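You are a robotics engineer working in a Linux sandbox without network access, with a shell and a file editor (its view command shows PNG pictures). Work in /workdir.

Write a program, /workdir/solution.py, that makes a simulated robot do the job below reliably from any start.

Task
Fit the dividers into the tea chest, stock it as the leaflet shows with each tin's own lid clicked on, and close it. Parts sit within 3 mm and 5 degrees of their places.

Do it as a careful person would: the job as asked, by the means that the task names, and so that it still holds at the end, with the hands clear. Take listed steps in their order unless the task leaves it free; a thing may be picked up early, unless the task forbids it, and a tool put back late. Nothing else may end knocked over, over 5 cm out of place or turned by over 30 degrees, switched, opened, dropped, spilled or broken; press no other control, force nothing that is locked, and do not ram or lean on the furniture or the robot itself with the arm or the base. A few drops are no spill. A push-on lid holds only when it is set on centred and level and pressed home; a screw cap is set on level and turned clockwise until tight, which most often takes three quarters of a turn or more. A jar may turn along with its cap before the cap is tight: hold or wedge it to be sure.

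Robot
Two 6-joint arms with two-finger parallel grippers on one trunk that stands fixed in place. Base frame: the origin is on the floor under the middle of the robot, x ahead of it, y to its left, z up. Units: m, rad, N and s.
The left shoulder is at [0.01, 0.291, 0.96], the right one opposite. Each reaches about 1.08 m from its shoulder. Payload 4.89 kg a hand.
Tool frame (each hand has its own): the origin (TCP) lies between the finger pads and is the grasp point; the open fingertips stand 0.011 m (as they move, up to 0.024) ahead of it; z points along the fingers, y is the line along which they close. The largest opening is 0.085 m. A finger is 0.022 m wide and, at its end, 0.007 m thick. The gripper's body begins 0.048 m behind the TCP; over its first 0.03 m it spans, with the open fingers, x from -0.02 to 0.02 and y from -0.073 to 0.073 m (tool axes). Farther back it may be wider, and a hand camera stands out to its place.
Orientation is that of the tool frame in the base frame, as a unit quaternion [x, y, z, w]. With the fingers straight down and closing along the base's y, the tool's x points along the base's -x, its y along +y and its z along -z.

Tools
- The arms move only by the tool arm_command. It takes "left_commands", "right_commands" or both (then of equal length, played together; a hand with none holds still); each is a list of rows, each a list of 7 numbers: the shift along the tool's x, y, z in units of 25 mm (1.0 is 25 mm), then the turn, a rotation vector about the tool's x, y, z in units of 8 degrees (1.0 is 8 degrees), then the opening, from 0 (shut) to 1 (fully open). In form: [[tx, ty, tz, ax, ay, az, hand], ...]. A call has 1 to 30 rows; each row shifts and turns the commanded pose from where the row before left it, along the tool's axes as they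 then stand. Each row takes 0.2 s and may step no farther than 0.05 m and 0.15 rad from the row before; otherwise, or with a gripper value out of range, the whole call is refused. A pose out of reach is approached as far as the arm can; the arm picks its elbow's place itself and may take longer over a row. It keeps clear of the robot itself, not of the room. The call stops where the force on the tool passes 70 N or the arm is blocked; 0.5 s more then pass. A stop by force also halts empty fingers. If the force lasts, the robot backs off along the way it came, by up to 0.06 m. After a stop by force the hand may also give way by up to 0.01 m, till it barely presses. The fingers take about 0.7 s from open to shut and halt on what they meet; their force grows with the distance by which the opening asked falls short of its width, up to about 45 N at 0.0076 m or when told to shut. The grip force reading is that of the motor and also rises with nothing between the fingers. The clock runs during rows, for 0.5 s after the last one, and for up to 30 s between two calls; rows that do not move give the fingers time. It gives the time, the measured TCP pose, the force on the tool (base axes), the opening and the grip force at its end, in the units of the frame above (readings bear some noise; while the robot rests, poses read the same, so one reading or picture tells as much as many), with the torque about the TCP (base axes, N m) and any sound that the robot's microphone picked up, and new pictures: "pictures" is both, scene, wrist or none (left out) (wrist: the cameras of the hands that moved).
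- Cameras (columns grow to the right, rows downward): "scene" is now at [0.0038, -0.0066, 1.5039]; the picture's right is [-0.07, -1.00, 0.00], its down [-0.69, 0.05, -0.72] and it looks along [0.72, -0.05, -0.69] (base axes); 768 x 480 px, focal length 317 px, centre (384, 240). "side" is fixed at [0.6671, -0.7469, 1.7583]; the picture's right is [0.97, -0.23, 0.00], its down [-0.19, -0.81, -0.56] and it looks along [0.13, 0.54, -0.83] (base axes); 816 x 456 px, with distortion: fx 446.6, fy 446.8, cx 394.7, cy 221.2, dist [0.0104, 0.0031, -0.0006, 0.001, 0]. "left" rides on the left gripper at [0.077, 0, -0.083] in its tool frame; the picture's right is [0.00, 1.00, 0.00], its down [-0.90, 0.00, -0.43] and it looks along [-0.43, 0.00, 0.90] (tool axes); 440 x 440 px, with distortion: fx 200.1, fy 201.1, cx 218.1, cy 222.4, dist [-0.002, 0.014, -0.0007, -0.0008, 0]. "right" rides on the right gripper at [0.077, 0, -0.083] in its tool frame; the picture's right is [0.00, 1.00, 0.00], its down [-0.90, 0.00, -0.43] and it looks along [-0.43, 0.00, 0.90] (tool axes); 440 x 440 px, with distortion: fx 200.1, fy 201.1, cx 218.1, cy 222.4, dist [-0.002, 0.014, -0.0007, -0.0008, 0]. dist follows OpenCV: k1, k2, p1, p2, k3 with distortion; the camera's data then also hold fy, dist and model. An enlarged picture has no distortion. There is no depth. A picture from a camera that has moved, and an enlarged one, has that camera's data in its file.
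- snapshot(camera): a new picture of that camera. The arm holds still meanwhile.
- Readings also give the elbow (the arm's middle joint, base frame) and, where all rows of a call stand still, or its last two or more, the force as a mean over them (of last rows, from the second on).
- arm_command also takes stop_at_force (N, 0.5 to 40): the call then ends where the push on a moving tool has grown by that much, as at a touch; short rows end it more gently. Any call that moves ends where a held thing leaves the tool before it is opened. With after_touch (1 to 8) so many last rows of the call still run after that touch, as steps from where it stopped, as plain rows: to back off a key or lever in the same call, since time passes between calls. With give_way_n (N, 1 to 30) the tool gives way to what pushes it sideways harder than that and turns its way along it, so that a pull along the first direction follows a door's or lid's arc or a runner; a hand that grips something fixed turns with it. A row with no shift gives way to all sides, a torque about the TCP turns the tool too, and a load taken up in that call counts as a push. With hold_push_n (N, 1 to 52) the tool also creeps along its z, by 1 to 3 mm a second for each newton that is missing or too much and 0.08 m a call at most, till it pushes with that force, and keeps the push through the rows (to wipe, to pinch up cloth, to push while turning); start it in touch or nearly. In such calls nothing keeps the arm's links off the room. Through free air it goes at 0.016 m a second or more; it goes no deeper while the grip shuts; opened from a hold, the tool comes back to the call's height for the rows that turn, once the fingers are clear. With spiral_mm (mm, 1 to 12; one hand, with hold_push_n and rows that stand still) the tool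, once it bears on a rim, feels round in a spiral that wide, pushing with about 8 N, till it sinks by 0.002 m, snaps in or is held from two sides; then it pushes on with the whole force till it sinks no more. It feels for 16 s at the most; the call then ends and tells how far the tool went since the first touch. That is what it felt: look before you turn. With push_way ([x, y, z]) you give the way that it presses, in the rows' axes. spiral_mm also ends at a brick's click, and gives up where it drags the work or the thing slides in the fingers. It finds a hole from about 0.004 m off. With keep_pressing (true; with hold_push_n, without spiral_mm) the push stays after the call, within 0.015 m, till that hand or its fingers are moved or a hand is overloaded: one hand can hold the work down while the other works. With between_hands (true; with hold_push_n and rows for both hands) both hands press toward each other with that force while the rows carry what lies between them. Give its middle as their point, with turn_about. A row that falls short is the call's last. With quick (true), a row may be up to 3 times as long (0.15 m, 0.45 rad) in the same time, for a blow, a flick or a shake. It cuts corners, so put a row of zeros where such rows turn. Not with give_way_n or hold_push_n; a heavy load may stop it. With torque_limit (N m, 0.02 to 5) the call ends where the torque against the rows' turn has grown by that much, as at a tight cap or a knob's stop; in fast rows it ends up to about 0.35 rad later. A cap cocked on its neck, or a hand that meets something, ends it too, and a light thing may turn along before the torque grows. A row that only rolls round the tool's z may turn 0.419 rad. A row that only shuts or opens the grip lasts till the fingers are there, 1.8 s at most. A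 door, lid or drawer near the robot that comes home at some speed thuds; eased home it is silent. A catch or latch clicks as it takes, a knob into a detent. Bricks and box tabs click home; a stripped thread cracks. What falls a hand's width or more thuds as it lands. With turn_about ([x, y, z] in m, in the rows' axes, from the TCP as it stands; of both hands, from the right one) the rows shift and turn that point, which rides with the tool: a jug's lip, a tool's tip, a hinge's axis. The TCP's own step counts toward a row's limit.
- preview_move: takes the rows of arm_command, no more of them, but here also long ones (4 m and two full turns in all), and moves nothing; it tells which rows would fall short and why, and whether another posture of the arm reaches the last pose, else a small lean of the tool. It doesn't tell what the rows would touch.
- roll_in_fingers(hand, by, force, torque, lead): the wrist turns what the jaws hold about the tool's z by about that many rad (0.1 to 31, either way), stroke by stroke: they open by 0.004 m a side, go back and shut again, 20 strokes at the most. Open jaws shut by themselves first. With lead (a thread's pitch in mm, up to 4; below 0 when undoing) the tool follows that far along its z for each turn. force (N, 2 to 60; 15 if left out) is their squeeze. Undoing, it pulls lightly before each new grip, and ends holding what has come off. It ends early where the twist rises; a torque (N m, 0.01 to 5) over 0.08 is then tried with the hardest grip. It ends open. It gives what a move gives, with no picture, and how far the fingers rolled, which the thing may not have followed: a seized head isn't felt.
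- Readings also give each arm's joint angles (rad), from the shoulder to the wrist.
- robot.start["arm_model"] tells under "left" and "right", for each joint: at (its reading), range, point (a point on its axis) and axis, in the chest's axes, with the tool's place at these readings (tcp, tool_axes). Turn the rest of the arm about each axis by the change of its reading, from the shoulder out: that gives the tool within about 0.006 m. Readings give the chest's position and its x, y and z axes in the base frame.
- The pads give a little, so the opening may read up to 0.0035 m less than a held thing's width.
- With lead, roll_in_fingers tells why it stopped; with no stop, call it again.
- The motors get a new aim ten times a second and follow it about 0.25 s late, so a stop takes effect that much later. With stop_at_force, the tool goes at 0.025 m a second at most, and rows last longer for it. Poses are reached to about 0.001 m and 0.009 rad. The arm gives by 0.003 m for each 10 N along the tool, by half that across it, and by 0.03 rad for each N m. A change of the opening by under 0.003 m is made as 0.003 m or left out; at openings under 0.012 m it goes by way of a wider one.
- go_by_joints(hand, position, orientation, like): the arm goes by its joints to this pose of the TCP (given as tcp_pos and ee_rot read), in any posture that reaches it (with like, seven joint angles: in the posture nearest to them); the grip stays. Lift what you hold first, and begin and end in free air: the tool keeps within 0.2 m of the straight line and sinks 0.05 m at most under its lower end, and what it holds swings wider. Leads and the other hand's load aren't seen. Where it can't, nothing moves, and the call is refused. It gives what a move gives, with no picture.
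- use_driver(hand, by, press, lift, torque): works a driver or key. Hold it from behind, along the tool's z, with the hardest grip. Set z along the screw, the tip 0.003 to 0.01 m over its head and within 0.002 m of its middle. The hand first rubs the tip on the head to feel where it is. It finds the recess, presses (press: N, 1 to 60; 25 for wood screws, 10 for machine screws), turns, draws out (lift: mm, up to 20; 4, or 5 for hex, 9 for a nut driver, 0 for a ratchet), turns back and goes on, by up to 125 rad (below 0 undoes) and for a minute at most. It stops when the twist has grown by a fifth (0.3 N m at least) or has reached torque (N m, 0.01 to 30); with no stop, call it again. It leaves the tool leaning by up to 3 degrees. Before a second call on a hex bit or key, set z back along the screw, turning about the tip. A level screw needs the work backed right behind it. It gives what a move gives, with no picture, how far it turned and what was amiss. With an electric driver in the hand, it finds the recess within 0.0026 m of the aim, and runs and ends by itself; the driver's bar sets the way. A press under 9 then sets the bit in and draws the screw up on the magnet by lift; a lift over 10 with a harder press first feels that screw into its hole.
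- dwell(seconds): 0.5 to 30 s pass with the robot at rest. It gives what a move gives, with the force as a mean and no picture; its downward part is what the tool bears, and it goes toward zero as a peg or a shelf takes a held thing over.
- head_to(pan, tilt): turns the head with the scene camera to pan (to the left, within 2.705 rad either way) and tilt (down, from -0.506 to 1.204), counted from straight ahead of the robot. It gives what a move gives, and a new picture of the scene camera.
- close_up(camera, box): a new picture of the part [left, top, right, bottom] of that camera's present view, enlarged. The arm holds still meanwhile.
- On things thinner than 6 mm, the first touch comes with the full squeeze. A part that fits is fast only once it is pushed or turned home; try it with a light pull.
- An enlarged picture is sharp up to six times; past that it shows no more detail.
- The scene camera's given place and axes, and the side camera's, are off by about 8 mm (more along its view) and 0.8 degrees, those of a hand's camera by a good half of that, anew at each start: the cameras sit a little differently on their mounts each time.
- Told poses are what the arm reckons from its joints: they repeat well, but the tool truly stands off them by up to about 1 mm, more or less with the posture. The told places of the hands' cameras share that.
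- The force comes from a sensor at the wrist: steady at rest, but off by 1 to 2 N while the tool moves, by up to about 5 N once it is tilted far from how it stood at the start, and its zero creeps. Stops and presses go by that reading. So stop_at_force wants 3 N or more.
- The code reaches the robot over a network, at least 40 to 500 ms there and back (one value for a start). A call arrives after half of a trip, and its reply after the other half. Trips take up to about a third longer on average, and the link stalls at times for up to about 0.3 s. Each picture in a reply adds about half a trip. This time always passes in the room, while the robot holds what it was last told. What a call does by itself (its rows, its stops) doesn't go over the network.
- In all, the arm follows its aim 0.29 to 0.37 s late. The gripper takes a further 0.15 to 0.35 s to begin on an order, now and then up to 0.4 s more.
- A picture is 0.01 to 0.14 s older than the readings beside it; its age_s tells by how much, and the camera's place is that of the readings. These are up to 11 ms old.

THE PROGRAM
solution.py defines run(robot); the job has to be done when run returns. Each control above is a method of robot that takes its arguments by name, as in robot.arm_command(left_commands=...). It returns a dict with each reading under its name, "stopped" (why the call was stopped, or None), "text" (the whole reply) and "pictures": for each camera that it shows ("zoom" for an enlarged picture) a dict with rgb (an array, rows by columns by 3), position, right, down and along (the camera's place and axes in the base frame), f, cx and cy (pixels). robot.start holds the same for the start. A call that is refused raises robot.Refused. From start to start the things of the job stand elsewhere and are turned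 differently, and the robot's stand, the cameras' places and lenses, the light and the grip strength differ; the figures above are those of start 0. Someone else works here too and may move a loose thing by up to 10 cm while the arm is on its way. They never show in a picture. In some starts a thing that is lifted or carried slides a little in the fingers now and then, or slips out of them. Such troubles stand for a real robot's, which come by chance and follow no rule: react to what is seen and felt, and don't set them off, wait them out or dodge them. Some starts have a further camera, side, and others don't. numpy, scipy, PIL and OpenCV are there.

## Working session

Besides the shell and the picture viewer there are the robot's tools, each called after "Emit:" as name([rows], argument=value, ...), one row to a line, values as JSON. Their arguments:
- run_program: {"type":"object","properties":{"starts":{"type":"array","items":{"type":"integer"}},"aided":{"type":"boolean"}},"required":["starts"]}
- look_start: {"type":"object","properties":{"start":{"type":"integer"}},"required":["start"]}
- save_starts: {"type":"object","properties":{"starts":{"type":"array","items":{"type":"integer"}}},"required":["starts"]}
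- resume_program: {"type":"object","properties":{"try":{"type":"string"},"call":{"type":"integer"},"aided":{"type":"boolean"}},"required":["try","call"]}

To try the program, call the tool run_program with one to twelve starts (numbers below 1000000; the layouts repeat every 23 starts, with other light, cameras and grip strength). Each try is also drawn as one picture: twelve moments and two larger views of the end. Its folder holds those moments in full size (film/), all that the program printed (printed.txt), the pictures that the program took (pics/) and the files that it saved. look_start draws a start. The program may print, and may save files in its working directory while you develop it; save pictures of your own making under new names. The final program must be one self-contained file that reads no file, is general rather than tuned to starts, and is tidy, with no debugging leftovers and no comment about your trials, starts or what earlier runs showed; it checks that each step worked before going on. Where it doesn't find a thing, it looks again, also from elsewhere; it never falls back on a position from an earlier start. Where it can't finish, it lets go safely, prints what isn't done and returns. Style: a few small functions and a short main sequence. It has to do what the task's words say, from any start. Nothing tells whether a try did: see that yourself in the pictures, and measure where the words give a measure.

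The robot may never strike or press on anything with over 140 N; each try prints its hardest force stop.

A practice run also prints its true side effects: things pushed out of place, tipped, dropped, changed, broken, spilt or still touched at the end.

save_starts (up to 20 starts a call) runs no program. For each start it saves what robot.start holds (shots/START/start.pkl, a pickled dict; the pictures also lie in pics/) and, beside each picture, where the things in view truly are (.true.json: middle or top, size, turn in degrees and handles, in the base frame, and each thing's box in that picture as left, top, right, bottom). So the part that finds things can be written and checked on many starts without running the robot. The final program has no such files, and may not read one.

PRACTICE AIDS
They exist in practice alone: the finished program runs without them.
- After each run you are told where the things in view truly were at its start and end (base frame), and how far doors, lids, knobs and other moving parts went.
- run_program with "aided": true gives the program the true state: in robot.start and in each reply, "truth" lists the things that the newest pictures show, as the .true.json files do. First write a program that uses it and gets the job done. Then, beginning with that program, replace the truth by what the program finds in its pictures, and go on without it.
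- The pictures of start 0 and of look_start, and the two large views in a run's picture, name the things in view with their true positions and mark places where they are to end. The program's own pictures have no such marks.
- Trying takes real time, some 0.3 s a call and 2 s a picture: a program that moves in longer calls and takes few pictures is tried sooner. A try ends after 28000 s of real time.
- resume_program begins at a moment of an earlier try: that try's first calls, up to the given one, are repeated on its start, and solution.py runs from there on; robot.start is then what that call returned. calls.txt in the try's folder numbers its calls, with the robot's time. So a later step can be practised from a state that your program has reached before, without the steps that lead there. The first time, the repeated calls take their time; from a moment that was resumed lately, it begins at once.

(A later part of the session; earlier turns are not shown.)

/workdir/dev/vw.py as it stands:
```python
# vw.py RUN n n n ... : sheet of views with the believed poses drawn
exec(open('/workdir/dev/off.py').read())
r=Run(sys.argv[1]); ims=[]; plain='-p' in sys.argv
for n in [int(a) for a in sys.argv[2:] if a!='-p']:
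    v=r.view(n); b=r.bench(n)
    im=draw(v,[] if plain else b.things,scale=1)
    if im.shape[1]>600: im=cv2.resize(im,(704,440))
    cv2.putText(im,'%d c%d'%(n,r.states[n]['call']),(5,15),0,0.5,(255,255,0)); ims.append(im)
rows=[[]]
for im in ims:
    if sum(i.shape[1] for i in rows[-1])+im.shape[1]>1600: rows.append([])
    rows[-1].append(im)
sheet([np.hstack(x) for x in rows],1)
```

```bash
cd /workdir && cat src/p3_vision.py
```

```text
# ---------------------------------------------------------------- seeing

# Colours against the table's, in logarithms: red - green, blue - green, brightness.
PALETTE = {'table': [(0, 0, 0), (0, 0, -0.4)],
           'white': [(-0.07, 0.13, 0.85), (-0.07, 0.14, 0.45), (-0.05, 0.09, 0.1)],
           'dark': [(-0.06, 0.12, -1.0), (0.03, 0.08, -1.3)],
           'wood': [(0.24, -0.11, -0.45), (0.24, -0.11, -0.9), (0.36, -0.32, -0.85), (0.37, -0.3, -1.4)],
           'tan': [(0.12, -0.2, 0.1), (0.13, -0.23, -0.25), (0.15, -0.26, -0.65)],
           'tea': [(0.11, 0.07, -0.75), (-0.17, -0.22, -0.65)],
           'red': [(1.05, -0.03, -0.85), (0.9, 0.12, -0.45), (0.55, 0.03, -0.55)],
           'yellow': [(0.12, -1.15, -0.25), (0.1, -0.75, -0.2)],
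           'green': [(-0.62, -0.35, -0.65), (-0.37, -0.17, -0.3)],
           'blue': [(-0.5, 0.69, -0.55), (-0.25, 0.5, -0.5)],
           'orange': [(0.54, -0.74, -0.4), (0.47, -0.48, -0.1), (0.32, -0.22, 0.15)],
           'teal': [(-0.85, 0.19, -0.4), (-0.48, 0.13, -0.45), (-0.27, 0.07, -0.55)],
           'purple': [(0.26, 0.74, -0.35), (0.15, 0.45, -0.35)]}
COLOURS = list(PALETTE)
ANY_WAY = (1, 1, 1), (1, 1, 1)


def camera_pose(picture):
    axes = np.array([picture[name] for name in ('right', 'down', 'along')]).T
    return pose(1000 * np.asarray(picture['position']) - TABLE_TOP, Rotation.from_matrix(axes).as_rotvec())


def colour_shares(shades):
    """How likely each colour of the palette is, for pixels given against the table's colour."""
    red, green, blue = np.moveaxis(np.log(shades + 0.1), -1, 0)
    a, b, light = red - green, blue - green, (red + green + blue) / 3 - 0.1
    likelihoods = []
    for samples in PALETTE.values():
        total = 0
        for a0, b0, light0 in samples:
            depth = np.hypot(a0, b0)
            c, s = np.float32((a0 / depth, b0 / depth) if depth else (1, 0))
            along, across = np.float32((0.03 + 0.15 * depth, 0.03 + 0.06 * depth))
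            miss = ((c * a + s * b - float(depth)) / along) ** 2 + ((c * b - s * a) / across) ** 2
            total = total + (1 + (miss + ((light - light0) / 0.28) ** 2) / 8) ** -5.5 / (along * across)
        likelihoods.append(total)
    return np.array(likelihoods) / np.sum(likelihoods, 0)


def commonest(pixels):
    """The colour around which most of the pixels lie."""
    red, green, blue = np.log(pixels + 5).T
    tones = np.column_stack([red - green, blue - green, (red + green + blue) / 12])
    peak = np.median(tones, 0)
    for width in (0.1, 0.06, 0.05, 0.05, 0.05):
        weights = np.exp(-0.5 * (length(tones - peak) / width) ** 2)
        peak = weights @ tones / weights.sum()
    return np.float32(weights @ pixels / weights.sum())


def hidden_from(eye, points, things, grow):
    """Which points lie behind the things as seen from the eye."""
    hidden = np.zeros(len(points), bool)
    for thing in things:
        local = carried(inv(thing.pose), np.vstack([eye, points]))
        for part in thing.shape.parts:
            hidden |= part.hides(local[0], local[1:], grow)
    return hidden


class View:
    """A picture with its camera, and the parts of the hand that may be in the way."""

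    def __init__(self, picture, eye, blockers=()):
        self.eye, self.told, self.blockers = eye, camera_pose(picture), list(blockers)
        self.f, self.centre = picture['f'], np.array([picture['cx'], picture['cy']]) - 0.5
        self.rgb = np.asarray(picture['rgb'], np.float32)
        self.size = np.array(self.rgb.shape[1::-1])
        self.tones = cv2.GaussianBlur(self.rgb, (0, 0), 0.8)
        self.shares = None

    @property
    def pose(self):
        return self.told @ self.eye.error

    def project(self, points):
        q = (points - self.pose[:3, 3]) @ self.pose[:3, :3]
        return self.f * q[..., :2] / np.maximum(q[..., 2:], 1) + self.centre

    def inside(self, pixels, border=0):
        return ((pixels >= border) & (pixels <= self.size - 1 - border)).all(-1)

    def onto(self, pixels, height):
        """Where the pixels' rays meet a level plane."""
        rays = np.column_stack([(pixels - self.centre) / self.f, np.ones(len(pixels))]) @ self.pose[:3, :3].T
        return self.pose[:3, 3] + rays * ((height - self.pose[2, 3]) / np.minimum(rays[:, 2], -1e-3))[:, None]

    def share(self, colour):
        """How likely the colour is at each pixel."""
        if self.shares is None:
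            self.shares = colour_shares(cv2.GaussianBlur(self.rgb, (0, 0), 1) / self.eye.table)
        return self.shares[COLOURS.index(colour)]

    def evidence(self, colour, others):
        """1 where the colour shows, -1 on the bare table, a little under 0 where something else does."""
        if colour == 'tea':
            return sum(map(self.share, ('tea', 'wood', 'tan', 'dark', 'green'))) - 0.3 - 0.7 * self.share('table')
        if colour == 'paper':
            return self.evidence('white', [])
        if colour == 'stock':
            return 0.3 + 0.7 * self.share('wood') - 1.3 * self.share('table')
        taken = np.zeros(self.rgb.shape[:2], np.uint8)
        for thing in others:
            for part in thing.shape.parts if thing.colour == colour else thing.shape.shows.get(colour, []):
                pixels = np.clip(self.project(carried(thing.pose, part.corners)), -9999, 9999)
                cv2.fillConvexPoly(taken, cv2.convexHull(pixels.astype(np.int32)), 1)
        taken = cv2.dilate(taken, np.ones((5, 5)))
        return 1.3 * self.share(colour) * (1 - taken) - 0.3 - 0.7 * self.share('table')

    def hidden(self, points, things, grow):
        """Which points lie behind the things or the hand."""
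        return hidden_from(self.pose[:3, 3], points, list(things) + self.blockers, grow)


class Eye:
    """A camera on the head or on a hand, with its mounting error and the table's colour as it sees it."""

    def __init__(self, robot, name, arm=None):
        self.robot, self.name, self.arm, self.picture = robot, name, arm, robot.start['pictures'][name]
        self.mount = inv(arm.pose) @ camera_pose(self.picture) if arm else None
        self.error, self.table = np.eye(4), None
        self.trust, self.blur = (1, 0.6) if arm else (0.25, 1)

    def look(self, points, blockers=()):
        """A picture enlarged around the points."""
        camera = self.arm.pose @ self.mount if self.arm else camera_pose(self.picture)
        q = carried(inv(camera @ self.error), points)
        size = np.array(self.picture['rgb'].shape[1::-1])
        pixels = q[:, :2] / np.maximum(q[:, 2:], 10) * self.picture['f'] + (self.picture['cx'], self.picture['cy'])
        low, high = np.clip(pixels.min(0), 0, size), np.clip(pixels.max(0), 0, size)
        half = np.clip(((high - low) / size).max(), 1 / 6, 1) * size / 2
        middle = np.clip((low + high) / 2, half, size - half)
        reply = self.robot.close_up(camera=self.name, box=[round(v) for v in (*(middle - half), *(middle + half))])
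        return View(reply['pictures']['zoom'], self, blockers)


def pick(image, pixels):
    """The image between its pixels; 0 outside it."""
    flat = pixels.reshape(-1, 2).astype(np.float32)
    maps = np.resize(flat, (len(flat) // 1000 + 1, 1000, 2))
    values = cv2.remap(image, maps, None, cv2.INTER_LINEAR).reshape(-1, *image.shape[2:])
    return values[:len(flat)].reshape(pixels.shape[:-1] + image.shape[2:])


def freedom(shape, shifts=(1, 1, 0), turns=(0, 0, 1), axes=np.eye(4)):
    """The ways a thing may move, as a matrix that maps unit steps to shifts and turns of about 1 mm."""
    R, none = axes[:3, :3], np.zeros((3, 3))
    return np.block([[R * shifts, none], [none, R * turns / shape.radius]])


def shift(shape, A, B):
    """Roughly how far a thing's points move between two poses."""
    distance, angle = gap(A, B)
    return distance + 0.6 * shape.radius * angle * DEG


def colour_fit(thing, views, others, at=None):
    """A function that scores poses by the area of the right colour that they cover, and gives the area in view.

    With a pose at, what the other things would hide there is left out.
    """
    shape, layers = thing.shape, []
    for view in views:
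        free = True if at is None else ~view.hidden(carried(at, shape.skin), others, 0)
        layers += [(view, free & (shape.paint == paint), view.evidence(paint or thing.colour, others if at is None else []))
                   for paint in np.unique(shape.paint) if (free & (shape.paint == paint)).any()]

    def score(T):
        total, seen = 0, 0
        for view, chosen, evidence in layers:
            eye = (inv(T) @ view.pose)[..., None, :3, 3]
            areas = np.maximum((unit(eye - shape.skin[chosen]) * shape.areas[chosen]).sum(-1), 0)
            pixels = view.project(carried(T, shape.skin[chosen]))
            total, seen = total + (areas * pick(evidence, pixels)).sum(-1), seen + (areas * view.inside(pixels)).sum(-1)
        return total, seen
    return score


def climb(score, seeds, ways, stride, finest=0.5):
    """Improves the best seeds by random steps that shrink; gives the best pose and its score."""
    poses, scores = seeds, np.concatenate([score(some) for some in np.array_split(seeds, 1 + len(seeds) // 700)])
    for count, size in zip(np.geomspace(30, 3, 12).astype(int), np.geomspace(stride, finest, 12)):
        poses = poses[np.argsort(-scores)[:count]]
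        twists = size * RANDOM.standard_normal((len(poses), 240 // len(poses), 6)) @ ways.T
        twists[:, 0] = 0
        tries = nudged(poses[:, None], twists)
        results = score(tries)
        poses, scores = tries[np.arange(len(poses)), results.argmax(1)], results.max(1)
    return poses[scores.argmax()], scores.max()


class Edges:
    """Points on a thing's edges at pose T, with the picture's contrast within reach (mm) across them."""

    def __init__(self, view, thing, T, others, reach):
        eye = (inv(T) @ view.pose)[:3, 3]
        points, tangents = map(np.concatenate, zip(*(part.contours(eye) for part in thing.shape.outline)))
        world = carried(T, points)
        pixels = view.project(world)
        keep = view.inside(pixels, 6) & ~view.hidden(world, others, 1)
        keep &= ~np.any([part.hides(eye, points, -0.3) for part in thing.shape.parts], 0)
        self.view, self.points, self.pixels = view, points[keep], pixels[keep]
        self.scales = ((world[keep] - view.pose[:3, 3]) @ view.pose[:3, 2]) / view.f
        along = unit(view.project(carried(T, self.points + tangents[keep])) - self.pixels)
        self.normals = along[:, ::-1] * (1, -1)
        self.span = int(min(reach / self.scales.min(initial=9), 60)) + 4
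        strips = self.pixels[:, None, None] + np.arange(-4, 5, 2)[:, None] * along[:, None, None] \
            + np.arange(-self.span, self.span + 1)[:, None, None] * self.normals[:, None, None]
        tones = pick(view.tones, strips).mean(2)
        contrast = length(np.diff(tones, axis=1)) / (25 + tones.mean((1, 2)))[:, None]
        before, peak, after = contrast[:, :-2], contrast[:, 1:-1], contrast[:, 2:]
        apex = (after - before) / np.maximum(4 * peak - 2 * after - 2 * before, 1e-6)
        self.places = np.arange(1.5 - self.span, self.span - 1) + np.clip(apex, -0.5, 0.5)
        self.peaks = np.where((peak >= before) & (peak > after), peak ** 2 / (peak ** 2 + 0.06 ** 2), 0)
        blur = max(1, view.eye.blur / self.scales.min(initial=9))
        bell = -0.5 * (np.arange(-int(3 * blur), int(3 * blur) + 1) / blur) ** 2
        self.ridges = np.exp(grey_dilation(np.log(self.peaks + 1e-6), structure=bell[None])) if keep.any() else self.peaks

    def offsets(self, T):
        return ((self.view.project(carried(T, self.points)) - self.pixels) * self.normals).sum(-1)

    def score(self, T):
        column = np.clip(np.rint(self.offsets(T) + self.span - 1.5), 0, 2 * self.span - 3).astype(int)
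        return self.ridges[np.arange(len(self.points)), column].sum(-1)

    def misses(self, T, sigma):
        """How far (mm) each point is from the edge it fits best, and how well it does."""
        misses = (self.offsets(T)[:, None] - self.places) * self.scales[:, None]
        worth = self.peaks * np.exp(-0.5 * misses ** 2 / (sigma ** 2 + 0.25 * self.scales[:, None] ** 2))
        best = np.arange(len(misses)), worth.argmax(1)
        return misses[best], worth[best]

    def rates(self, T):
        """How the misses change with a twist of the thing."""
        C, world = self.view.pose, carried(T, self.points)
        q = (world - C[:3, 3]) @ C[:3, :3]
        g = np.column_stack([self.normals, -(self.normals * q[:, :2]).sum(1) / q[:, 2]]) @ C[:3, :3].T
        return np.hstack([g, np.cross(world - T[:3, 3], g)])


def adjust(T, edges, ways, stiffness):
    """Moves the pose till the edges agree best, against a spring that holds it where it was."""
    start, moved = T, np.zeros(6)
    for sigma in (1.5, 1, 0.7, 0.5, 0.4, 0.4):
        normal, pull = (1 + stiffness) * np.eye(6), -stiffness * moved
        for e in edges:
            (misses, weights), rates = e.misses(T, sigma), e.rates(T) @ ways
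            weighted = rates.T * weights * e.view.eye.trust
            normal, pull = normal + weighted @ rates, pull - weighted @ misses
        moved += np.linalg.solve(normal, pull)
        T = nudged(start, ways @ moved)
    return T


def refine(thing, T, views, others, ways, reach=4, loyalty=0):
    """Fits the pose to the edges in the views; gives it and how well the edges then agree (0 to 1).

    The pose jumps only where that brings more than loyalty points onto edges.
    """
    start = T

    def score(U):
        moved = shift(thing.shape, start, U)
        return sum(e.score(U) * e.view.eye.trust ** 0.5 for e in edges) - 0.1 * moved - loyalty * np.minimum(moved / 2.5, 1)

    if reach:
        edges = [Edges(view, thing, T, others, 2 * reach) for view in views]
        seeds = nudged(T, np.linspace(0, 0.6 * reach, 600)[:, None] * RANDOM.standard_normal((600, 6)) @ ways.T)
        T, _ = climb(score, seeds, ways, reach / 3, 0.15)
    edges = [Edges(view, thing, T, others, 3) for view in views]
    T = adjust(T, edges, ways, loyalty / 2)
    agreement = np.concatenate([e.misses(T, 0.5)[1] for e in edges])
    return T, agreement.sum() / max(len(agreement), 30)


def solve_mounts(T, sightings):
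    """Notes the cameras' mounting errors from where each view saw the chest; gives its pose, None if they disagree."""
    eyes = list({id(view.eye): view.eye for view, _ in sightings}.values())
    play = np.array([6, 6, 10, 0.01, 0.01, 0.01])
    points = grid(spread(-125, 125, 50), spread(-67, 67, 50), (-37, 37))
    seen = np.array([carried(inv(view.pose) @ U, points) for view, U in sightings])
    weights = np.array([view.inside(view.project(carried(U, points))) for view, U in sightings])[..., None]

    def misses(x):
        chest = nudged(T, np.array([x[0], x[1], 0, 0, 0, x[2] / 100]))
        errors = [pose(e[:3], e[3:]) for e in x[3:].reshape(-1, 6) * play]
        q = np.array([carried(inv(view.told @ errors[eyes.index(view.eye)]) @ chest, points) for view, _ in sightings])
        return weights * (q * seen[..., 2:] / q[..., 2:] - seen), chest, errors

    x = least_squares(lambda x: np.r_[misses(x)[0].ravel(), 0.7 * x[3:]], np.zeros(3 + 6 * len(eyes))).x
    left, chest, errors = misses(x)
    if length(left).mean(1).max() > 2:
        return None
    for eye, error in zip(eyes, errors):
        eye.error = error
    return chest


def search(thing, views, others, allowed, rest):
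    """The pose, lying as rest does, that fits the thing's colour best; None where the colour does not show."""
    covered, seeds = colour_fit(thing, views, others), []
    for view in views:
        pixels = np.argwhere(view.evidence(thing.colour, others) > 0.4)[:, ::-1]
        if len(pixels) > 10:
            places = view.onto(RANDOM.choice(pixels, 20000), (rest @ pose(thing.shape.skin.mean(0)))[2, 3]) * (1, 1, 0)
            seeds += list(places[allowed(places)][:int(25 * thing.shape.radius) // len(views)])
    if not seeds:
        return None
    seeds = pose(seeds) @ spin(Z, RANDOM.uniform(0, 360, len(seeds))) @ rest
    ways, stride = freedom(thing.shape), 4 + thing.shape.radius / 8
    return climb(lambda T: covered(T)[0] - 1e6 * ~allowed(T[..., :3, 3]), seeds, ways, stride)[0]


def search_freely(thing, views, others, allowed, rest, aloft):
    """Like search, for a thing that may lean or lie on others; it takes views from several sides.

    With aloft, it favours the poses that fill more of the pictures: the higher ones.
    """
    shape, covered, points = thing.shape, colour_fit(thing, views, others), [np.zeros((0, 3))]
    evidence = [view.evidence(thing.colour, others) for view in views]
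    for view, image in zip(views, evidence):
        if len(pixels := np.argwhere(image > 0.4)[:, ::-1]) > 10:
            points.append(view.onto(RANDOM.choice(pixels, 6000), RANDOM.uniform(0, 125, 6000)))
    points = np.concatenate(points)
    points = points[allowed(points)]
    if len(points) < 20:
        return None
    support = sum(pick(image, view.project(points)) for view, image in zip(views, evidence))
    points = RANDOM.choice(points[np.argsort(-support)[:len(points) // 6]], 3000)
    leans = pose(turn=RANDOM.normal(0, (0.45, min(0.45, (35 if aloft else 20) / shape.radius), 0), (3000, 3)))
    seeds = spin(Z, RANDOM.uniform(0, 360, 3000)) @ leans @ rest
    seeds = pose(points) @ seeds @ pose(-RANDOM.choice(shape.skin, 3000) * 0.8)

    def score(T):
        sunk = np.maximum(-carried(T, shape.corners)[..., 2].min(-1), 0)
        distance = 1 - aloft * np.minimum(T[..., 2, 3] / views[0].pose[2, 3], 0.5)
        return covered(T)[0] / distance ** 2 - 100 * sunk
    ways = freedom(shape, *ANY_WAY)
    best = climb(score, seeds, ways, 3 + shape.radius / 12, 1)[0]
    return climb(score, nudged(best, RANDOM.normal(0, 3, (300, 6)) @ ways.T), ways, 2, 0.3)[0]


@dataclass
class Sighting:
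    """A pose with the share of its outline that has the right colour, and the agreement of its edges."""
    pose: np.ndarray
    fill: float
    edges: float

    @property
    def worth(self):
        return self.fill + self.edges

    @property
    def sure(self):
        return self.fill > 0.1 and self.edges > 0.4 and self.worth > 0.8

    @property
    def clear(self):
        return self.fill > 0.35 and self.edges > 0.7


def sighting(thing, T, views, others, ways, reach=4, loyalty=0):
    """Fits the pose to the views and rates the fit."""
    T, edges = refine(thing, T, views, others, ways, reach, loyalty)
    score, area = colour_fit(thing, views, others, T)(T)
    return Sighting(T, score / max(area, 100), edges)


def mark_votes(thing, views, others):
    """For the thing's pose and its flips: whether the marks show where they then would be; 0 where out of sight."""
    on, beside, facing = thing.shape.marks
    votes = np.zeros(1 + len(thing.shape.flips))
    for i, T in enumerate([thing.pose] + [thing.pose @ flip for flip in thing.shape.flips]):
        for view in views:
            spots = carried(T, np.stack([on, beside]))
            pixels, slant = view.project(spots), unit(view.pose[:3, 3] - spots[0]) @ T[:3, :3] @ facing
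            hidden = view.hidden(spots.reshape(-1, 3), others, 2).reshape(2, -1)
            seen = (slant > 0.1) & (view.inside(pixels, 2) & ~hidden).all(0)
            marked, plain = np.log(pick(view.tones, pixels) + 8)
            votes[i] += (seen * np.minimum(3 * slant, 1) * np.clip(length(marked - plain) / 0.22 - 1, -1, 1)).mean()
    return votes
```

```bash
cd /workdir && cat src/p5_bench.py
```

```text
# ---------------------------------------------------------------- the bench

WORK_AREA = grid((560, 1150), (-640, 700), (0, 80))
LID_MARKS = [(-21, 3), (-5, -1), (11, -5), (27, -9)]                    # on the leaflet, step 5
CARTON_MARKS = [(107, -8), (123.5, -12), (140, -16), (156, -20)]        # step 6


class Bench:
    """The arms, the cameras and what is known of the things on the table."""

    def __init__(self, robot):
        self.robot, self.head, self.arms = robot, Eye(robot, 'scene'), [Arm(robot, 'left'), Arm(robot, 'right')]
        self.chest, self.leaflet = Thing('tea chest', CHEST, 'wood'), Thing('leaflet', LEAFLET, 'paper')
        self.cover, self.rack = Thing('tea chest lid', COVER, 'wood'), Thing('rack', Shape([RACK_BASE]), 'wood')
        self.dividers = [Thing('long divider', LONG, 'tan', host=self.rack)]
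        self.dividers += [Thing(f'short divider {n}', SHORT, 'tan', host=self.rack) for n in (1, 2, 3)]
        self.cartons = {c: Thing(f'{c} tea bag carton', CARTON, c) for c in CARTON_COLOURS}
        self.tins = {c: Thing(f'{c} tea tin', TIN, c) for c in TIN_COLOURS}
        self.lids = {c: Thing(f'{c} tin lid', LID, c) for c in TIN_COLOURS}
        self.things = [self.chest, self.leaflet, self.cover, self.rack, *self.dividers,
                       *self.cartons.values(), *self.tins.values(), *self.lids.values()]
        self.table, self.room, self.giver = None, Thing('room', None), Thing('giving hand', None)

    @property
    def snaps(self):
        return sum(arm.snaps for arm in self.arms)

    def known(self, *but):
        return [t for t in self.things + [self.room, self.giver] if t.pose is not None and t not in but]

    def put(self, thing, T):
        """Notes the thing's new pose; what sits in it goes along."""
        for rider in self.known():
            if rider.host is thing:
                rider.pose = T @ inv(thing.pose) @ rider.pose
        thing.pose = T

    def on_table(self, points, margin=0):
        return ((points[..., :2] > self.table[0] + margin) & (points[..., :2] < self.table[1] - margin)).all(-1)

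    def in_chest(self, place):
        return self.chest.pose is not None and BOX.holds(carried(inv(self.chest.pose), place[None]) * (1, 1, 0), 0)[0]

    def look(self, eye, points):
        """A view of the points; a camera's first view also tells how it sees the table's colour."""
        view = eye.look(points, [arm.hand for arm in self.arms if eye.arm in (None, arm)])
        if eye.table is None:
            bare = grid(np.arange(640, 1000, 8), np.arange(-400, 500, 8), [0])
            bare = bare[view.inside(view.project(bare)) & ~view.hidden(bare, self.known(), 12)]
            eye.table = commonest(pick(view.rgb, view.project(bare)))
        return view

    def look_at(self, eye, thing, margin=12):
        return self.look(eye, around(thing, margin))

    def park(self, but=None):
        """Brings the empty hands home."""
        for arm in self.arms:
            if arm is not but and not arm.load and gap(arm.pose, arm.home)[0] > 20:
                arm.travel(arm.home, self.known())

    def nearer(self, place):
        return min(self.arms, key=lambda arm: length((place - arm.base)[:2]))

    def find_table(self):
        """Turns the head to the table and finds its edges."""
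        self.head.picture = self.robot.head_to(pan=0.04, tilt=0.62)['pictures']['scene']
        view = self.look(self.head, WORK_AREA)
        bare = cv2.erode(np.uint8(view.share('table') > 0.6), np.ones((5, 5)))
        _, labels, stats, centres = cv2.connectedComponentsWithStats(bare)
        areas = stats[:, cv2.CC_STAT_AREA] * (np.arange(len(stats)) > 0) * (view.onto(centres, 0)[:, 0] > 650)
        top = view.onto(np.argwhere(areas[labels] > 0.06 * areas.max())[:, ::-1], 0)
        (near, right, _), far = top.min(0), top[:, 0].max()
        self.room.shape, self.room.pose = room_shape(near, right, far), np.eye(4)
        self.table = np.array([(near - 25, right - 25), (far - 90, WORK_AREA[:, 1].max())])

    def find(self, thing, views, near=None):
        """The best sighting of the thing on the table, at its known pose or elsewhere; None where there is none."""
        others, ways = [t for t in self.known(thing) if t.host is not thing], freedom(thing.shape)
        blocked, false = Ground([t for t in others if t.host is None], 4), []

        def allowed(points):
            close = True if near is None else length((points - near)[..., :2]) < 160
            fresh = np.all([length((points - place)[..., :2]) > 40 for place in false], 0)
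            return self.on_table(points) & close & fresh & (blocked.at(points) == 0)

        found = [] if thing.pose is None else [sighting(thing, thing.pose, views, self.known(thing), ways)]
        for attempt in range(3):
            if any(s.sure if attempt == 2 else s.clear for s in found):
                break
            if (T := search(thing, views, others, allowed, thing.shape.rests[0])) is not None:
                found += [sighting(thing, T, views, others, ways, reach) for reach in (4, 4 + thing.shape.radius / 6)]
                false += [T[:3, 3]] * attempt
        found = [s for s in found if s.fill > 0.1 and s.edges > 0.3 and self.on_table(s.pose[:3, 3])]
        return max(found, key=lambda s: s.worth, default=None)

    def find_freely(self, thing, views):
        """The best sighting of the thing, however it lies, also in a cell of the chest; None where there is no sure one."""
        others = self.known(thing)
        ground = Ground(others, 4)
        starts = [search_freely(thing, views, others, self.on_table, rest, aloft)
                  for rest in thing.shape.rests for aloft in (False, True)]
        alike = (TIN, CARTON) if thing.shape is TIN else (thing.shape,)
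        starts += [self.chest.pose @ t.seat for t in self.things if t.shape in alike and t.seat is not None]
        found = [sighting(thing, T, views, others, freedom(thing.shape, *ANY_WAY), reach)
                 for T in starts if T is not None for reach in (3, 7)]
        found = [s for s in found if s.sure and not self.is_other_divider(thing, s.pose)]
        best = max(found, default=None,
                   key=lambda s: s.worth + np.clip(ground.lack(carried(s.pose, thing.shape.skin)) / 60, -0.4, 0))
        if best is None or self.in_chest(best.pose[:3, 3]):
            return best
        flat = sighting(thing, thing.shape.lying(best.pose), views, others, freedom(thing.shape))
        return flat if flat.sure and flat.worth > best.worth - 0.15 else best

    def is_other_divider(self, thing, T):
        """Whether the thing, at this pose, would lie within a divider whose place is known."""
        return any(other.shape.parts[0].holds(carried(inv(other.pose) @ T, thing.shape.skin), 5).mean() > 0.6
                   for other in self.known(thing) if other in self.dividers)

    def find_rack(self, views):
        """Finds the rack by the dividers that stand in it."""
        members = [(d, slot) for d, slot in zip(self.dividers, RACK_SLOTS) if d.host is self.rack]
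        shape = rack_shape([(d.shape.parts[0], slot) for d, slot in members])
        whole = Thing('rack', shape, 'tan' if members else 'wood', self.rack.pose)
        for thing in [self.rack] + [d for d, _ in members]:
            thing.pose = None
        seen = self.find(whole, views)
        self.rack.pose = seen.pose if seen else whole.pose
        for divider, slot in members if self.rack.pose is not None else []:
            divider.pose = self.rack.pose @ pose(slot)

    def survey(self, but=None):
        """Looks over the table with the head's camera and notes what has moved."""
        self.park()
        views = [self.look(self.head, WORK_AREA)]
        for thing in self.things:
            if thing is self.rack:
                self.find_rack(views)
            elif thing.host is None and thing is not but and (seen := self.find(thing, views)):
                if thing.pose is None or length(seen.pose[:3, 3] - thing.at) > 7:
                    self.put(thing, nearest_twin(thing, seen.pose))

    def check(self, eye, thing, slack=0):
        """Looks at a thing that should be about where it was, and notes a move of more than slack; gives the view."""
        if thing.host is self.rack:
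            view = self.look(eye, np.concatenate([t.corners for t in self.known() if t.host is self.rack]) + 15 * Z)
        else:
            view = self.look_at(eye, thing, 20)
        seen = sighting(thing, thing.pose, [view], self.known(thing), freedom(thing.shape), 6)
        if thing.host is self.rack and not seen.clear:
            self.find_rack([view])
            seen = sighting(thing, thing.pose, [view], self.known(thing), freedom(thing.shape), 6)
        elif thing.host is None and not seen.clear:
            found = self.find(thing, [self.look_at(e, thing, 130) for e in (eye, self.head)], near=thing.at)
            if found and (not seen.sure or shift(thing.shape, seen.pose, nearest_twin(thing, found.pose)) > 8):
                seen = found
        if not seen.sure:
            raise Trouble(f'the {thing.name} is not where it was')
        if shift(thing.shape, thing.pose, T := nearest_twin(thing, seen.pose)) > slack:
            self.put(thing, T)
        return view

    def outlook(self, arm, tool, thing):
        """The tool pose itself; or, where other things would hide this one from its camera, a viewpoint that shows it."""
        top = carried(thing.pose, thing.shape.skin[unit(thing.shape.areas) @ thing.pose[2, :3] > 0.5])

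        def hidden(T):
            cameras = (T @ arm.eye.mount)[:, :3, 3]
            return np.mean([hidden_from(point, cameras, self.known(thing), -0.5) for point in top[::1 + len(top) // 16]], 0)
        if hidden(tool[None])[0] < 0.5:
            return tool
        return arm.viewpoint(thing.at, 200, self.known(), lambda T: 20 * hidden(T) + gap(tool, T)[1] / 100)

    def tour(self, place, leans, distance):
        """Brings the nearer hand's camera over the place, leaning sideways by each of these shares; yields it there."""
        arm = self.nearer(place)
        self.park(but=arm)
        outward = unit((place - arm.base) * (1, 1, 0))
        for lean in leans:
            sight = unit(lean * np.cross(Z, outward) + 0.15 * outward - Z)
            arm.travel(arm.viewpoint(place, distance, self.known(), lambda T: 12 * length(
                unit(place - (T @ arm.eye.mount)[:, :3, 3]) - sight) + gap(arm.pose, T)[1] / 100), self.known())
            yield arm.eye

    def views_around(self, place, leans, reach):
        """Views of the table around a place; none where the hand cannot get there."""
        points = place + grid((-reach, reach), (-reach, reach), [0])
        try:
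            return [self.look(eye, points) for eye in self.tour(place, leans, 150 + reach)]
        except NoRoom:
            return []

    def inspect(self, things):
        """Looks from two sides at things in the chest and notes how they lie; gives those that are clearly seen."""
        wide, close, found = [], [], []
        for eye in self.tour((self.chest.at + np.mean([t.at for t in things], 0)) / 2, (-0.35, 0.35), 230):
            wide.append(self.check(eye, self.chest))
            close.append(self.look(eye, np.concatenate([around(t, 10) for t in things])))
        chest, _ = refine(self.chest, self.chest.pose, wide, self.known(self.chest), freedom(CHEST, *ANY_WAY), 2)
        for thing in things:
            seen = sighting(thing, thing.pose, close, self.known(thing), freedom(thing.shape, *ANY_WAY), 5)
            if seen.sure:
                thing.pose = self.chest.pose @ inv(chest) @ seen.pose
                found.append(thing)
        return found

    def hints(self, thing):
        """Places where the thing's colour shows: in the head's view, then in the hands' all over the table."""
        self.park()
        for place in [None, *grid((720, 950), (-380, -120, 140, 400), [0])]:
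            views = [self.look(self.head, WORK_AREA)] if place is None else self.views_around(place, [0], 200)
            T = search(thing, views, self.known(thing), self.on_table, thing.shape.rests[0])
            if T is not None and colour_fit(thing, views, self.known(thing))(T)[0] > 0:
                yield T[:3, 3]

    def seek(self, thing, place=None):
        """Finds a thing from close by, at the place or wherever else it lies."""
        thing.pose, thing.host, reach = None, None, 80 + thing.shape.radius
        for place in chain([] if place is None else [place], self.hints(thing)):
            for _ in range(2):
                views = self.views_around(np.r_[place[:2], 30], (-0.45, 0, 0.45), reach)
                if not (seen := views and self.find_freely(thing, views)):
                    break
                moved, place = length((seen.pose[:3, 3] - place)[:2]), seen.pose[:3, 3]
                if moved < 70:
                    break
            if seen:
                thing.host = self.chest if self.in_chest(place) else None
                thing.pose = seen.pose
                if thing.shape.marks:
                    votes = mark_votes(thing, views, self.known(thing))
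                    thing.pose = thing.pose @ thing.shape.flips[0] if votes[1] > votes[0] else thing.pose
                return
        raise Trouble(f'the {thing.name} is nowhere to be seen')

    def sight_chest(self, view):
        """The chest's pose as this view alone has it, with all its six freedoms."""
        others = self.known(self.chest)
        T = search(self.chest, [view], others, lambda p: length((p - self.chest.at)[..., :2]) < 130, CHEST.rests[0])
        starts = [self.chest.pose] + ([] if T is None else 2 * [nearest_twin(self.chest, T)])
        T, _ = max((refine(self.chest, T, [view], [], freedom(CHEST, (1, 1, 1), (0.1, 0.1, 0.4)), 20) for T in starts),
                   key=lambda fit: fit[1])
        T, _ = refine(self.chest, T, [view], [], freedom(CHEST, *ANY_WAY), 3)
        return refine(self.chest, T, [view], [], 3 * freedom(CHEST, *ANY_WAY), 0)

    def view_chest(self, arm, distance, liking):
        arm.travel(arm.viewpoint(self.chest.at, distance, self.known(), liking), self.known())
        return self.look_at(arm.eye, self.chest, 25)

    def calibrate(self):
        """Finds how the cameras really sit by looking at the chest from several sides; gives those views."""
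        for _ in range(3):
            views = [self.look_at(self.head, self.chest, 40)]
            for arm in self.arms:
                views += [self.view_chest(arm, distance, lambda T: 4 * abs(arm.posture(T)[1] - roll))
                          for roll, distance in zip(np.linspace(-2.2, 2.2, 6), (300, 190) * 3)]
                self.park()
            fits = [(view, *self.sight_chest(view)) for view in views]
            fits = [(view, T) for view, T, edges in fits if edges > 0.5]
            enough = all(sum(view.eye is eye for view, _ in fits) >= n for eye, n in
                         [(self.head, 1)] + [(arm.eye, 4) for arm in self.arms])
            if enough and (T := solve_mounts(self.chest.pose, fits)) is not None:
                self.chest.pose = T
                return views
            self.survey()
        raise Trouble('the views of the chest do not agree')

    def find_front(self, views):
        """Turns the chest's frame so that its label is on the -y side."""
        for side in (1, -1, 1, -1, None):
            front, back = mark_votes(self.chest, views, self.known(self.chest))
            if abs(front - back) > 0.3:
                self.chest.pose = self.chest.pose @ spin(Z, 180 * (back > front))
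                return
            if side:
                arm = self.arms[0]
                views.append(self.view_chest(arm, 270, lambda T: 8 * abs(
                    unit((T @ arm.eye.mount)[:, :3, 3] - self.chest.at) @ self.chest.pose[:3, 1] - 0.7 * side)))
        raise Trouble("the chest's label does not show")

    def read_leaflet(self):
        """The colours of the tins and of the cartons, from left to right as the leaflet has them."""
        spots = grid(np.arange(-4, 5, 2), np.arange(-2, 5, 2))
        sheet = np.array([[(x + dx, y + dy, 0) for dx, dy in spots] for x, y in LID_MARKS + CARTON_MARKS])
        leaflet = self.leaflet
        self.park()
        for eye in chain([self.head], self.tour((leaflet.pose @ SLANT)[:3, 3], (0, 0.3, -0.3), 380)):
            view = self.look_at(eye, leaflet)
            leaflet.pose = sighting(leaflet, leaflet.pose, [view], self.known(leaflet), freedom(LEAFLET), 10).pose
            pixels = view.project(carried(leaflet.pose @ SLANT, sheet))
            rows = [read_row(view, pixels[:4], TIN_COLOURS), read_row(view, pixels[4:], CARTON_COLOURS)]
            if all(rows):
                return rows
        raise Trouble('the leaflet cannot be read')


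def read_row(view, marks, colours):
    """The colours in the order in which the marks show them; None where that is not clear."""
    shares = np.array([pick(view.share(c), marks).mean(1) for c in colours]).T
    places, order = linear_sum_assignment(-shares)
    return [colours[i] for i in order] if np.sort(shares[places, order])[1] > 0.25 else None


def around(thing, margin):
    return (thing.corners[:, None] + grid((-margin, margin), (-margin, margin), [0])).reshape(-1, 3)


def nearest_twin(thing, T):
    """Of the poses that look like T, the one nearest to the thing's known pose."""
    if thing.pose is None:
        return T
    twins = T @ thing.shape.twins
    T = twins[length(turn_between(thing.pose, twins)).argmin()]
    return T @ pose(turn=turn_between(T, thing.pose) * Z) if thing.shape.parts[0].round else T
```

```bash
cd /workdir && W=190 dev/lg 029_start154 215 262 'zzzz' | head -80; ls runs/029_start154 | head -30
```

```text
215 feel -> short 0.5 err [-0.3 -0.1 0.4] 0.24 F [-0.4, 0.9, -0.4] twist -0.09
216 take -> opening 45.9 force 37.1 grip [2.6 0.0 38.5 y180.0 t170.0]
216 set_down red tea tin
216 onward -> tool [899.5 242.1 76.8 y21.8 t10.0] drop 2.4 F
218 see [86] tea chest [871.0 219.4 37.0 y-98.3] moved 0.2 0.1 fill 0.75 edges 0.77 
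219 see [87] red tea tin [904.2 243.4 116.1 y21.9 t0.4] moved 0.1 0.0 fill 0.69 edges 0.89 
219 grip change [-0.5 -0.5 -0.1] turn -0.3 slid 0.8
219 onward -> tool [898.9 242.6 76.8 y21.7 t9.7] drop 2.5 F
220 hover -> F [0.0, 0.5, -1.3] twist -0.01
221 feel -> short 1.5 err [-0.3 -0.3 1.4] 0.15 F [0.0, 0.5, -1.0] twist 0.03
225 see [88] tea chest [870.7 219.7 37.0 y-98.2] moved 0.4 0.1 fill 0.70 edges 0.79 
228 see [90] tea chest [871.1 219.4 37.0 y-98.3] moved 0.5 0.0 fill 0.69 edges 0.79 
229 see [89, 91] red tea tin [902.4 243.7 36.0 y22.9 t0.1] moved 0.9 1.2 fill 0.34 edges 0.89 
229 remedy -> red tea tin off [ 0.5 -0.7 0.3] proud 0.3 turn 0.0 ok 
229 fit yellow tea tin cpu 126 pics 94
229 survey 
231 survey -> []
231 take yellow tea tin[839.2 -101.1 27.9 y37.1]
231 best -> left cost 4.0 t10 open 62 F
234 see [93] yellow tea tin [839.2 -99.8 27.9 y38.1] moved 1.3 1.0 fill 0.50 edges 0.90 
234 best -> left cost 3.7 t10 open 62 F
236 feel -> short 0.9 err [ 0. -0.1 -0.9] 0.30 F [-0.3, 1.1, -0.1] twist -0.14
237 take -> opening 45.5 force 37.2 grip [2.6 0.0 37.0 y180.0 t170.0]
237 set_down yellow tea tin
237 onward -> tool [892.0 189.2 76.7 y-38.3 t10.0] drop 3.8 F
238 STOP r13 the held thing left the tool; the commanded pose is now the meas [-0.4, 1.1, -1.0] [0.3, -0.5, 0.5]
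238 hover TROUBLE the yellow tea tin slipped out
238 set_down TROUBLE the yellow tea tin slipped out
238 find_again yellow tea tin cpu 133 pics 96
238 free_hands 
241 survey 
242 survey -> ['yellow tea tin']
242 seek yellow tea tin(array([876.2, 87.7, 114.6]),)
248 see [95, 96, 97] yellow tea tin [900.2 122.1 35.6 y177.2 t23.4] moved 3.4 12.8 fill 0.55 edges 0.44 
248 see [95, 96, 97] yellow tea tin [898.8 133.7 28.6 y-176.7 t21.7] moved 11.9 14.4 fill -0.11 edges 0.69 
248 see [95, 96, 97] yellow tea tin [884.4 143.9 106.3 y167.7 t17.2] moved 4.3 5.3 fill 0.39 edges 0.37 
248 see [95, 96, 97] yellow tea tin [885.8 144.6 102.8 y171.5 t15.8] moved 8.0 4.6 fill 0.40 edges 0.38 
248 see [95, 96, 97] yellow tea tin [895.6 117.5 39.2 y-22.2 t16.4] moved 5.0 8.0 fill 0.60 edges 0.40 
248 see [95, 96, 97] yellow tea tin [892.0 128.7 35.1 y-39.4 t11.2] moved 8.6 10.6 fill 0.50 edges 0.70 
248 see [95, 96, 97] yellow tea tin [882.9 146.8 106.4 y-33.4 t17.4] moved 1.6 4.8 fill 0.38 edges 0.35 
248 see [95, 96, 97] yellow tea tin [882.9 147.0 106.5 y-28.6 t17.7] moved 1.8 3.1 fill 0.38 edges 0.35 
248 see [95, 96, 97] yellow tea tin [735.9 -16.6 151.3 y176.9 t141.2] moved 0.0 0.0 fill 0.00 edges 0.00 
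248 see [95, 96, 97] yellow tea tin [735.9 -16.6 151.3 y176.9 t141.2] moved 0.0 0.0 fill 0.00 edges 0.00 
248 see [95, 96, 97] yellow tea tin [756.0 -33.5 133.5 y-42.3 t74.4] moved 2.9 2.0 fill -0.00 edges 0.00 
248 see [95, 96, 97] yellow tea tin [755.6 -33.8 132.4 y-44.3 t72.9] moved 3.5 0.8 fill -0.01 edges 0.00 
248 see [95, 96, 97] yellow tea tin [854.9 309.7 38.0 y-98.3] moved 0.0 0.0 fill 0.00 edges 0.00 
248 see [95, 96, 97] yellow tea tin [854.9 309.7 38.0 y-98.3] moved 0.0 0.0 fill 0.00 edges 0.00 
248 see [95, 96, 97] yellow tea tin [848.3 243.1 29.9 y-96.8 t1.7] moved 12.3 2.2 fill 0.23 edges 0.30 
248 see [95, 96, 97] yellow tea tin [847.6 237.9 38.6 y-92.6 t9.4] moved 14.4 10.9 fill 0.31 edges 0.29 
248 see [95, 96, 97] yellow tea tin [843.9 192.6 35.7 y-99.6 t7.1] moved 6.5 7.2 fill 0.47 edges 0.26 
248 see [95, 96, 97] yellow tea tin [846.0 198.1 37.6 y-101.6 t7.5] moved 8.5 8.1 fill 0.51 edges 0.26 
248 see [95, 96, 97] yellow tea tin [827.4 132.8 40.2 y-103.3 t3.1] moved 5.7 5.9 fill 0.58 edges 0.23 
248 see [95, 96, 97] yellow tea tin [836.5 126.3 45.0 y-103.6 t4.6] moved 14.7 7.0 fill 0.58 edges 0.23 
248 see [95, 96, 97] yellow tea tin [903.3 243.8 36.0 y-98.3] moved 0.0 0.0 fill -0.30 edges 0.00 
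248 see [95, 96, 97] yellow tea tin [903.3 243.8 36.0 y-98.3] moved 0.0 0.0 fill -0.30 edges 0.00 
248 see [95, 96, 97] yellow tea tin [892.1 184.4 38.7 y-91.6 t7.2] moved 4.6 10.0 fill 0.47 edges 0.25 
248 see [95, 96, 97] yellow tea tin [891.6 183.7 37.7 y-99.1 t9.2] moved 4.9 9.2 fill 0.47 edges 0.28 
248 see [95, 96, 97] yellow tea tin [887.1 130.9 36.4 y-100.6 t0.7] moved 1.2 2.4 fill 0.64 edges 0.00 
248 see [95, 96, 97] yellow tea tin [886.8 130.8 36.3 y-98.0 t0.7] moved 1.1 0.7 fill 0.61 edges 0.00 
248 see [95, 96, 97] yellow tea tin [911.6 300.8 36.0 y-98.3] moved 0.0 0.0 fill 0.00 edges 0.00 
248 see [95, 96, 97] yellow tea tin [911.6 300.8 36.0 y-98.3] moved 0.0 0.0 fill 0.00 edges 0.00 
248 seek -> [892.0 128.7 35.1 y-39.4 t11.2]
248 take yellow tea tin[892.0 128.7 35.1 y-39.4 t11.2]
248 best TROUBLE no way to take the yellow tea tin
248 take TROUBLE no way to take the yellow tea tin
248 make_room yellow tea tin
248 make_room TROUBLE the yellow tea tin is out of reach
248 find_again yellow tea tin cpu 147 pics 100
248 free_hands 
251 survey 
252 survey -> ['yellow tea tin']
252 seek yellow tea tin(array([892. , 128.7, 35.1]),)
258 see [99, 100, 101] yellow tea tin [902.8 111.3 38.5 y86.2 t16.8] moved 6.1 8.1 fill 0.59 edges 0.43 
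258 see [99, 100, 101] yellow tea tin [898.9 126.5 25.4 y92.1 t22.7] moved 14.7 14.2 fill 0.32 edges 0.44 
258 see [99, 100, 101] yellow tea tin [887.0 160.0 111.0 y-52.6 t14.1] moved 5.5 1.9 fill 0.34 edges 0.35 
258 see [99, 100, 101] yellow tea tin [886.9 160.2 111.1 y-49.9 t14.4] moved 5.4 2.0 fill 0.35 edges 0.35 
258 see [99, 100, 101] yellow tea tin [898.7 116.7 27.5 y-15.4 t15.1] moved 6.2 7.3 fill 0.57 edges 0.48 
258 see [99, 100, 101] yellow tea tin [899.7 126.3 30.7 y-14.5 t24.6] moved 7.4 11.9 fill 0.22 edges 0.69 
258 see [99, 100, 101] yellow tea tin [854.9 168.6 112.0 y35.7 t8.3] moved 7.2 2.2 fill 0.36 edges 0.28 
258 see [99, 100, 101] yellow tea tin [854.8 169.7 109.9 y41.6 t10.6] moved 8.1 18.6 fill 0.31 edges 0.37 
calls.txt
film
film.png
log.txt
pics
printed.txt
solution.py
state_0049.pkl
state_0072.pkl
state_0094.pkl
state_0116.pkl
state_0138.pkl
state_0187.pkl
state_0208.pkl
state_0229.pkl
state_0238.pkl
state_0248.pkl
state_0258.pkl
state_0268.pkl
state_0278.pkl
state_0288.pkl
state_0298.pkl
state_0308.pkl
state_0318.pkl
state_0328.pkl
state_0358.pkl
views.pkl
```

```bash
cd /workdir && python3 dev/vw.py 029_start154 95 96 97 99 100 101; tail -30 runs/029_start154/printed.txt
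```

```text
Stopped: the yellow tea tin could not be fitted. Not in place: tea chest lid, white tea bag carton, orange tea bag carton, teal tea bag carton, purple tea bag carton, yellow tea tin, red tin lid, yellow tin lid, green tin lid, blue tin lid.
```

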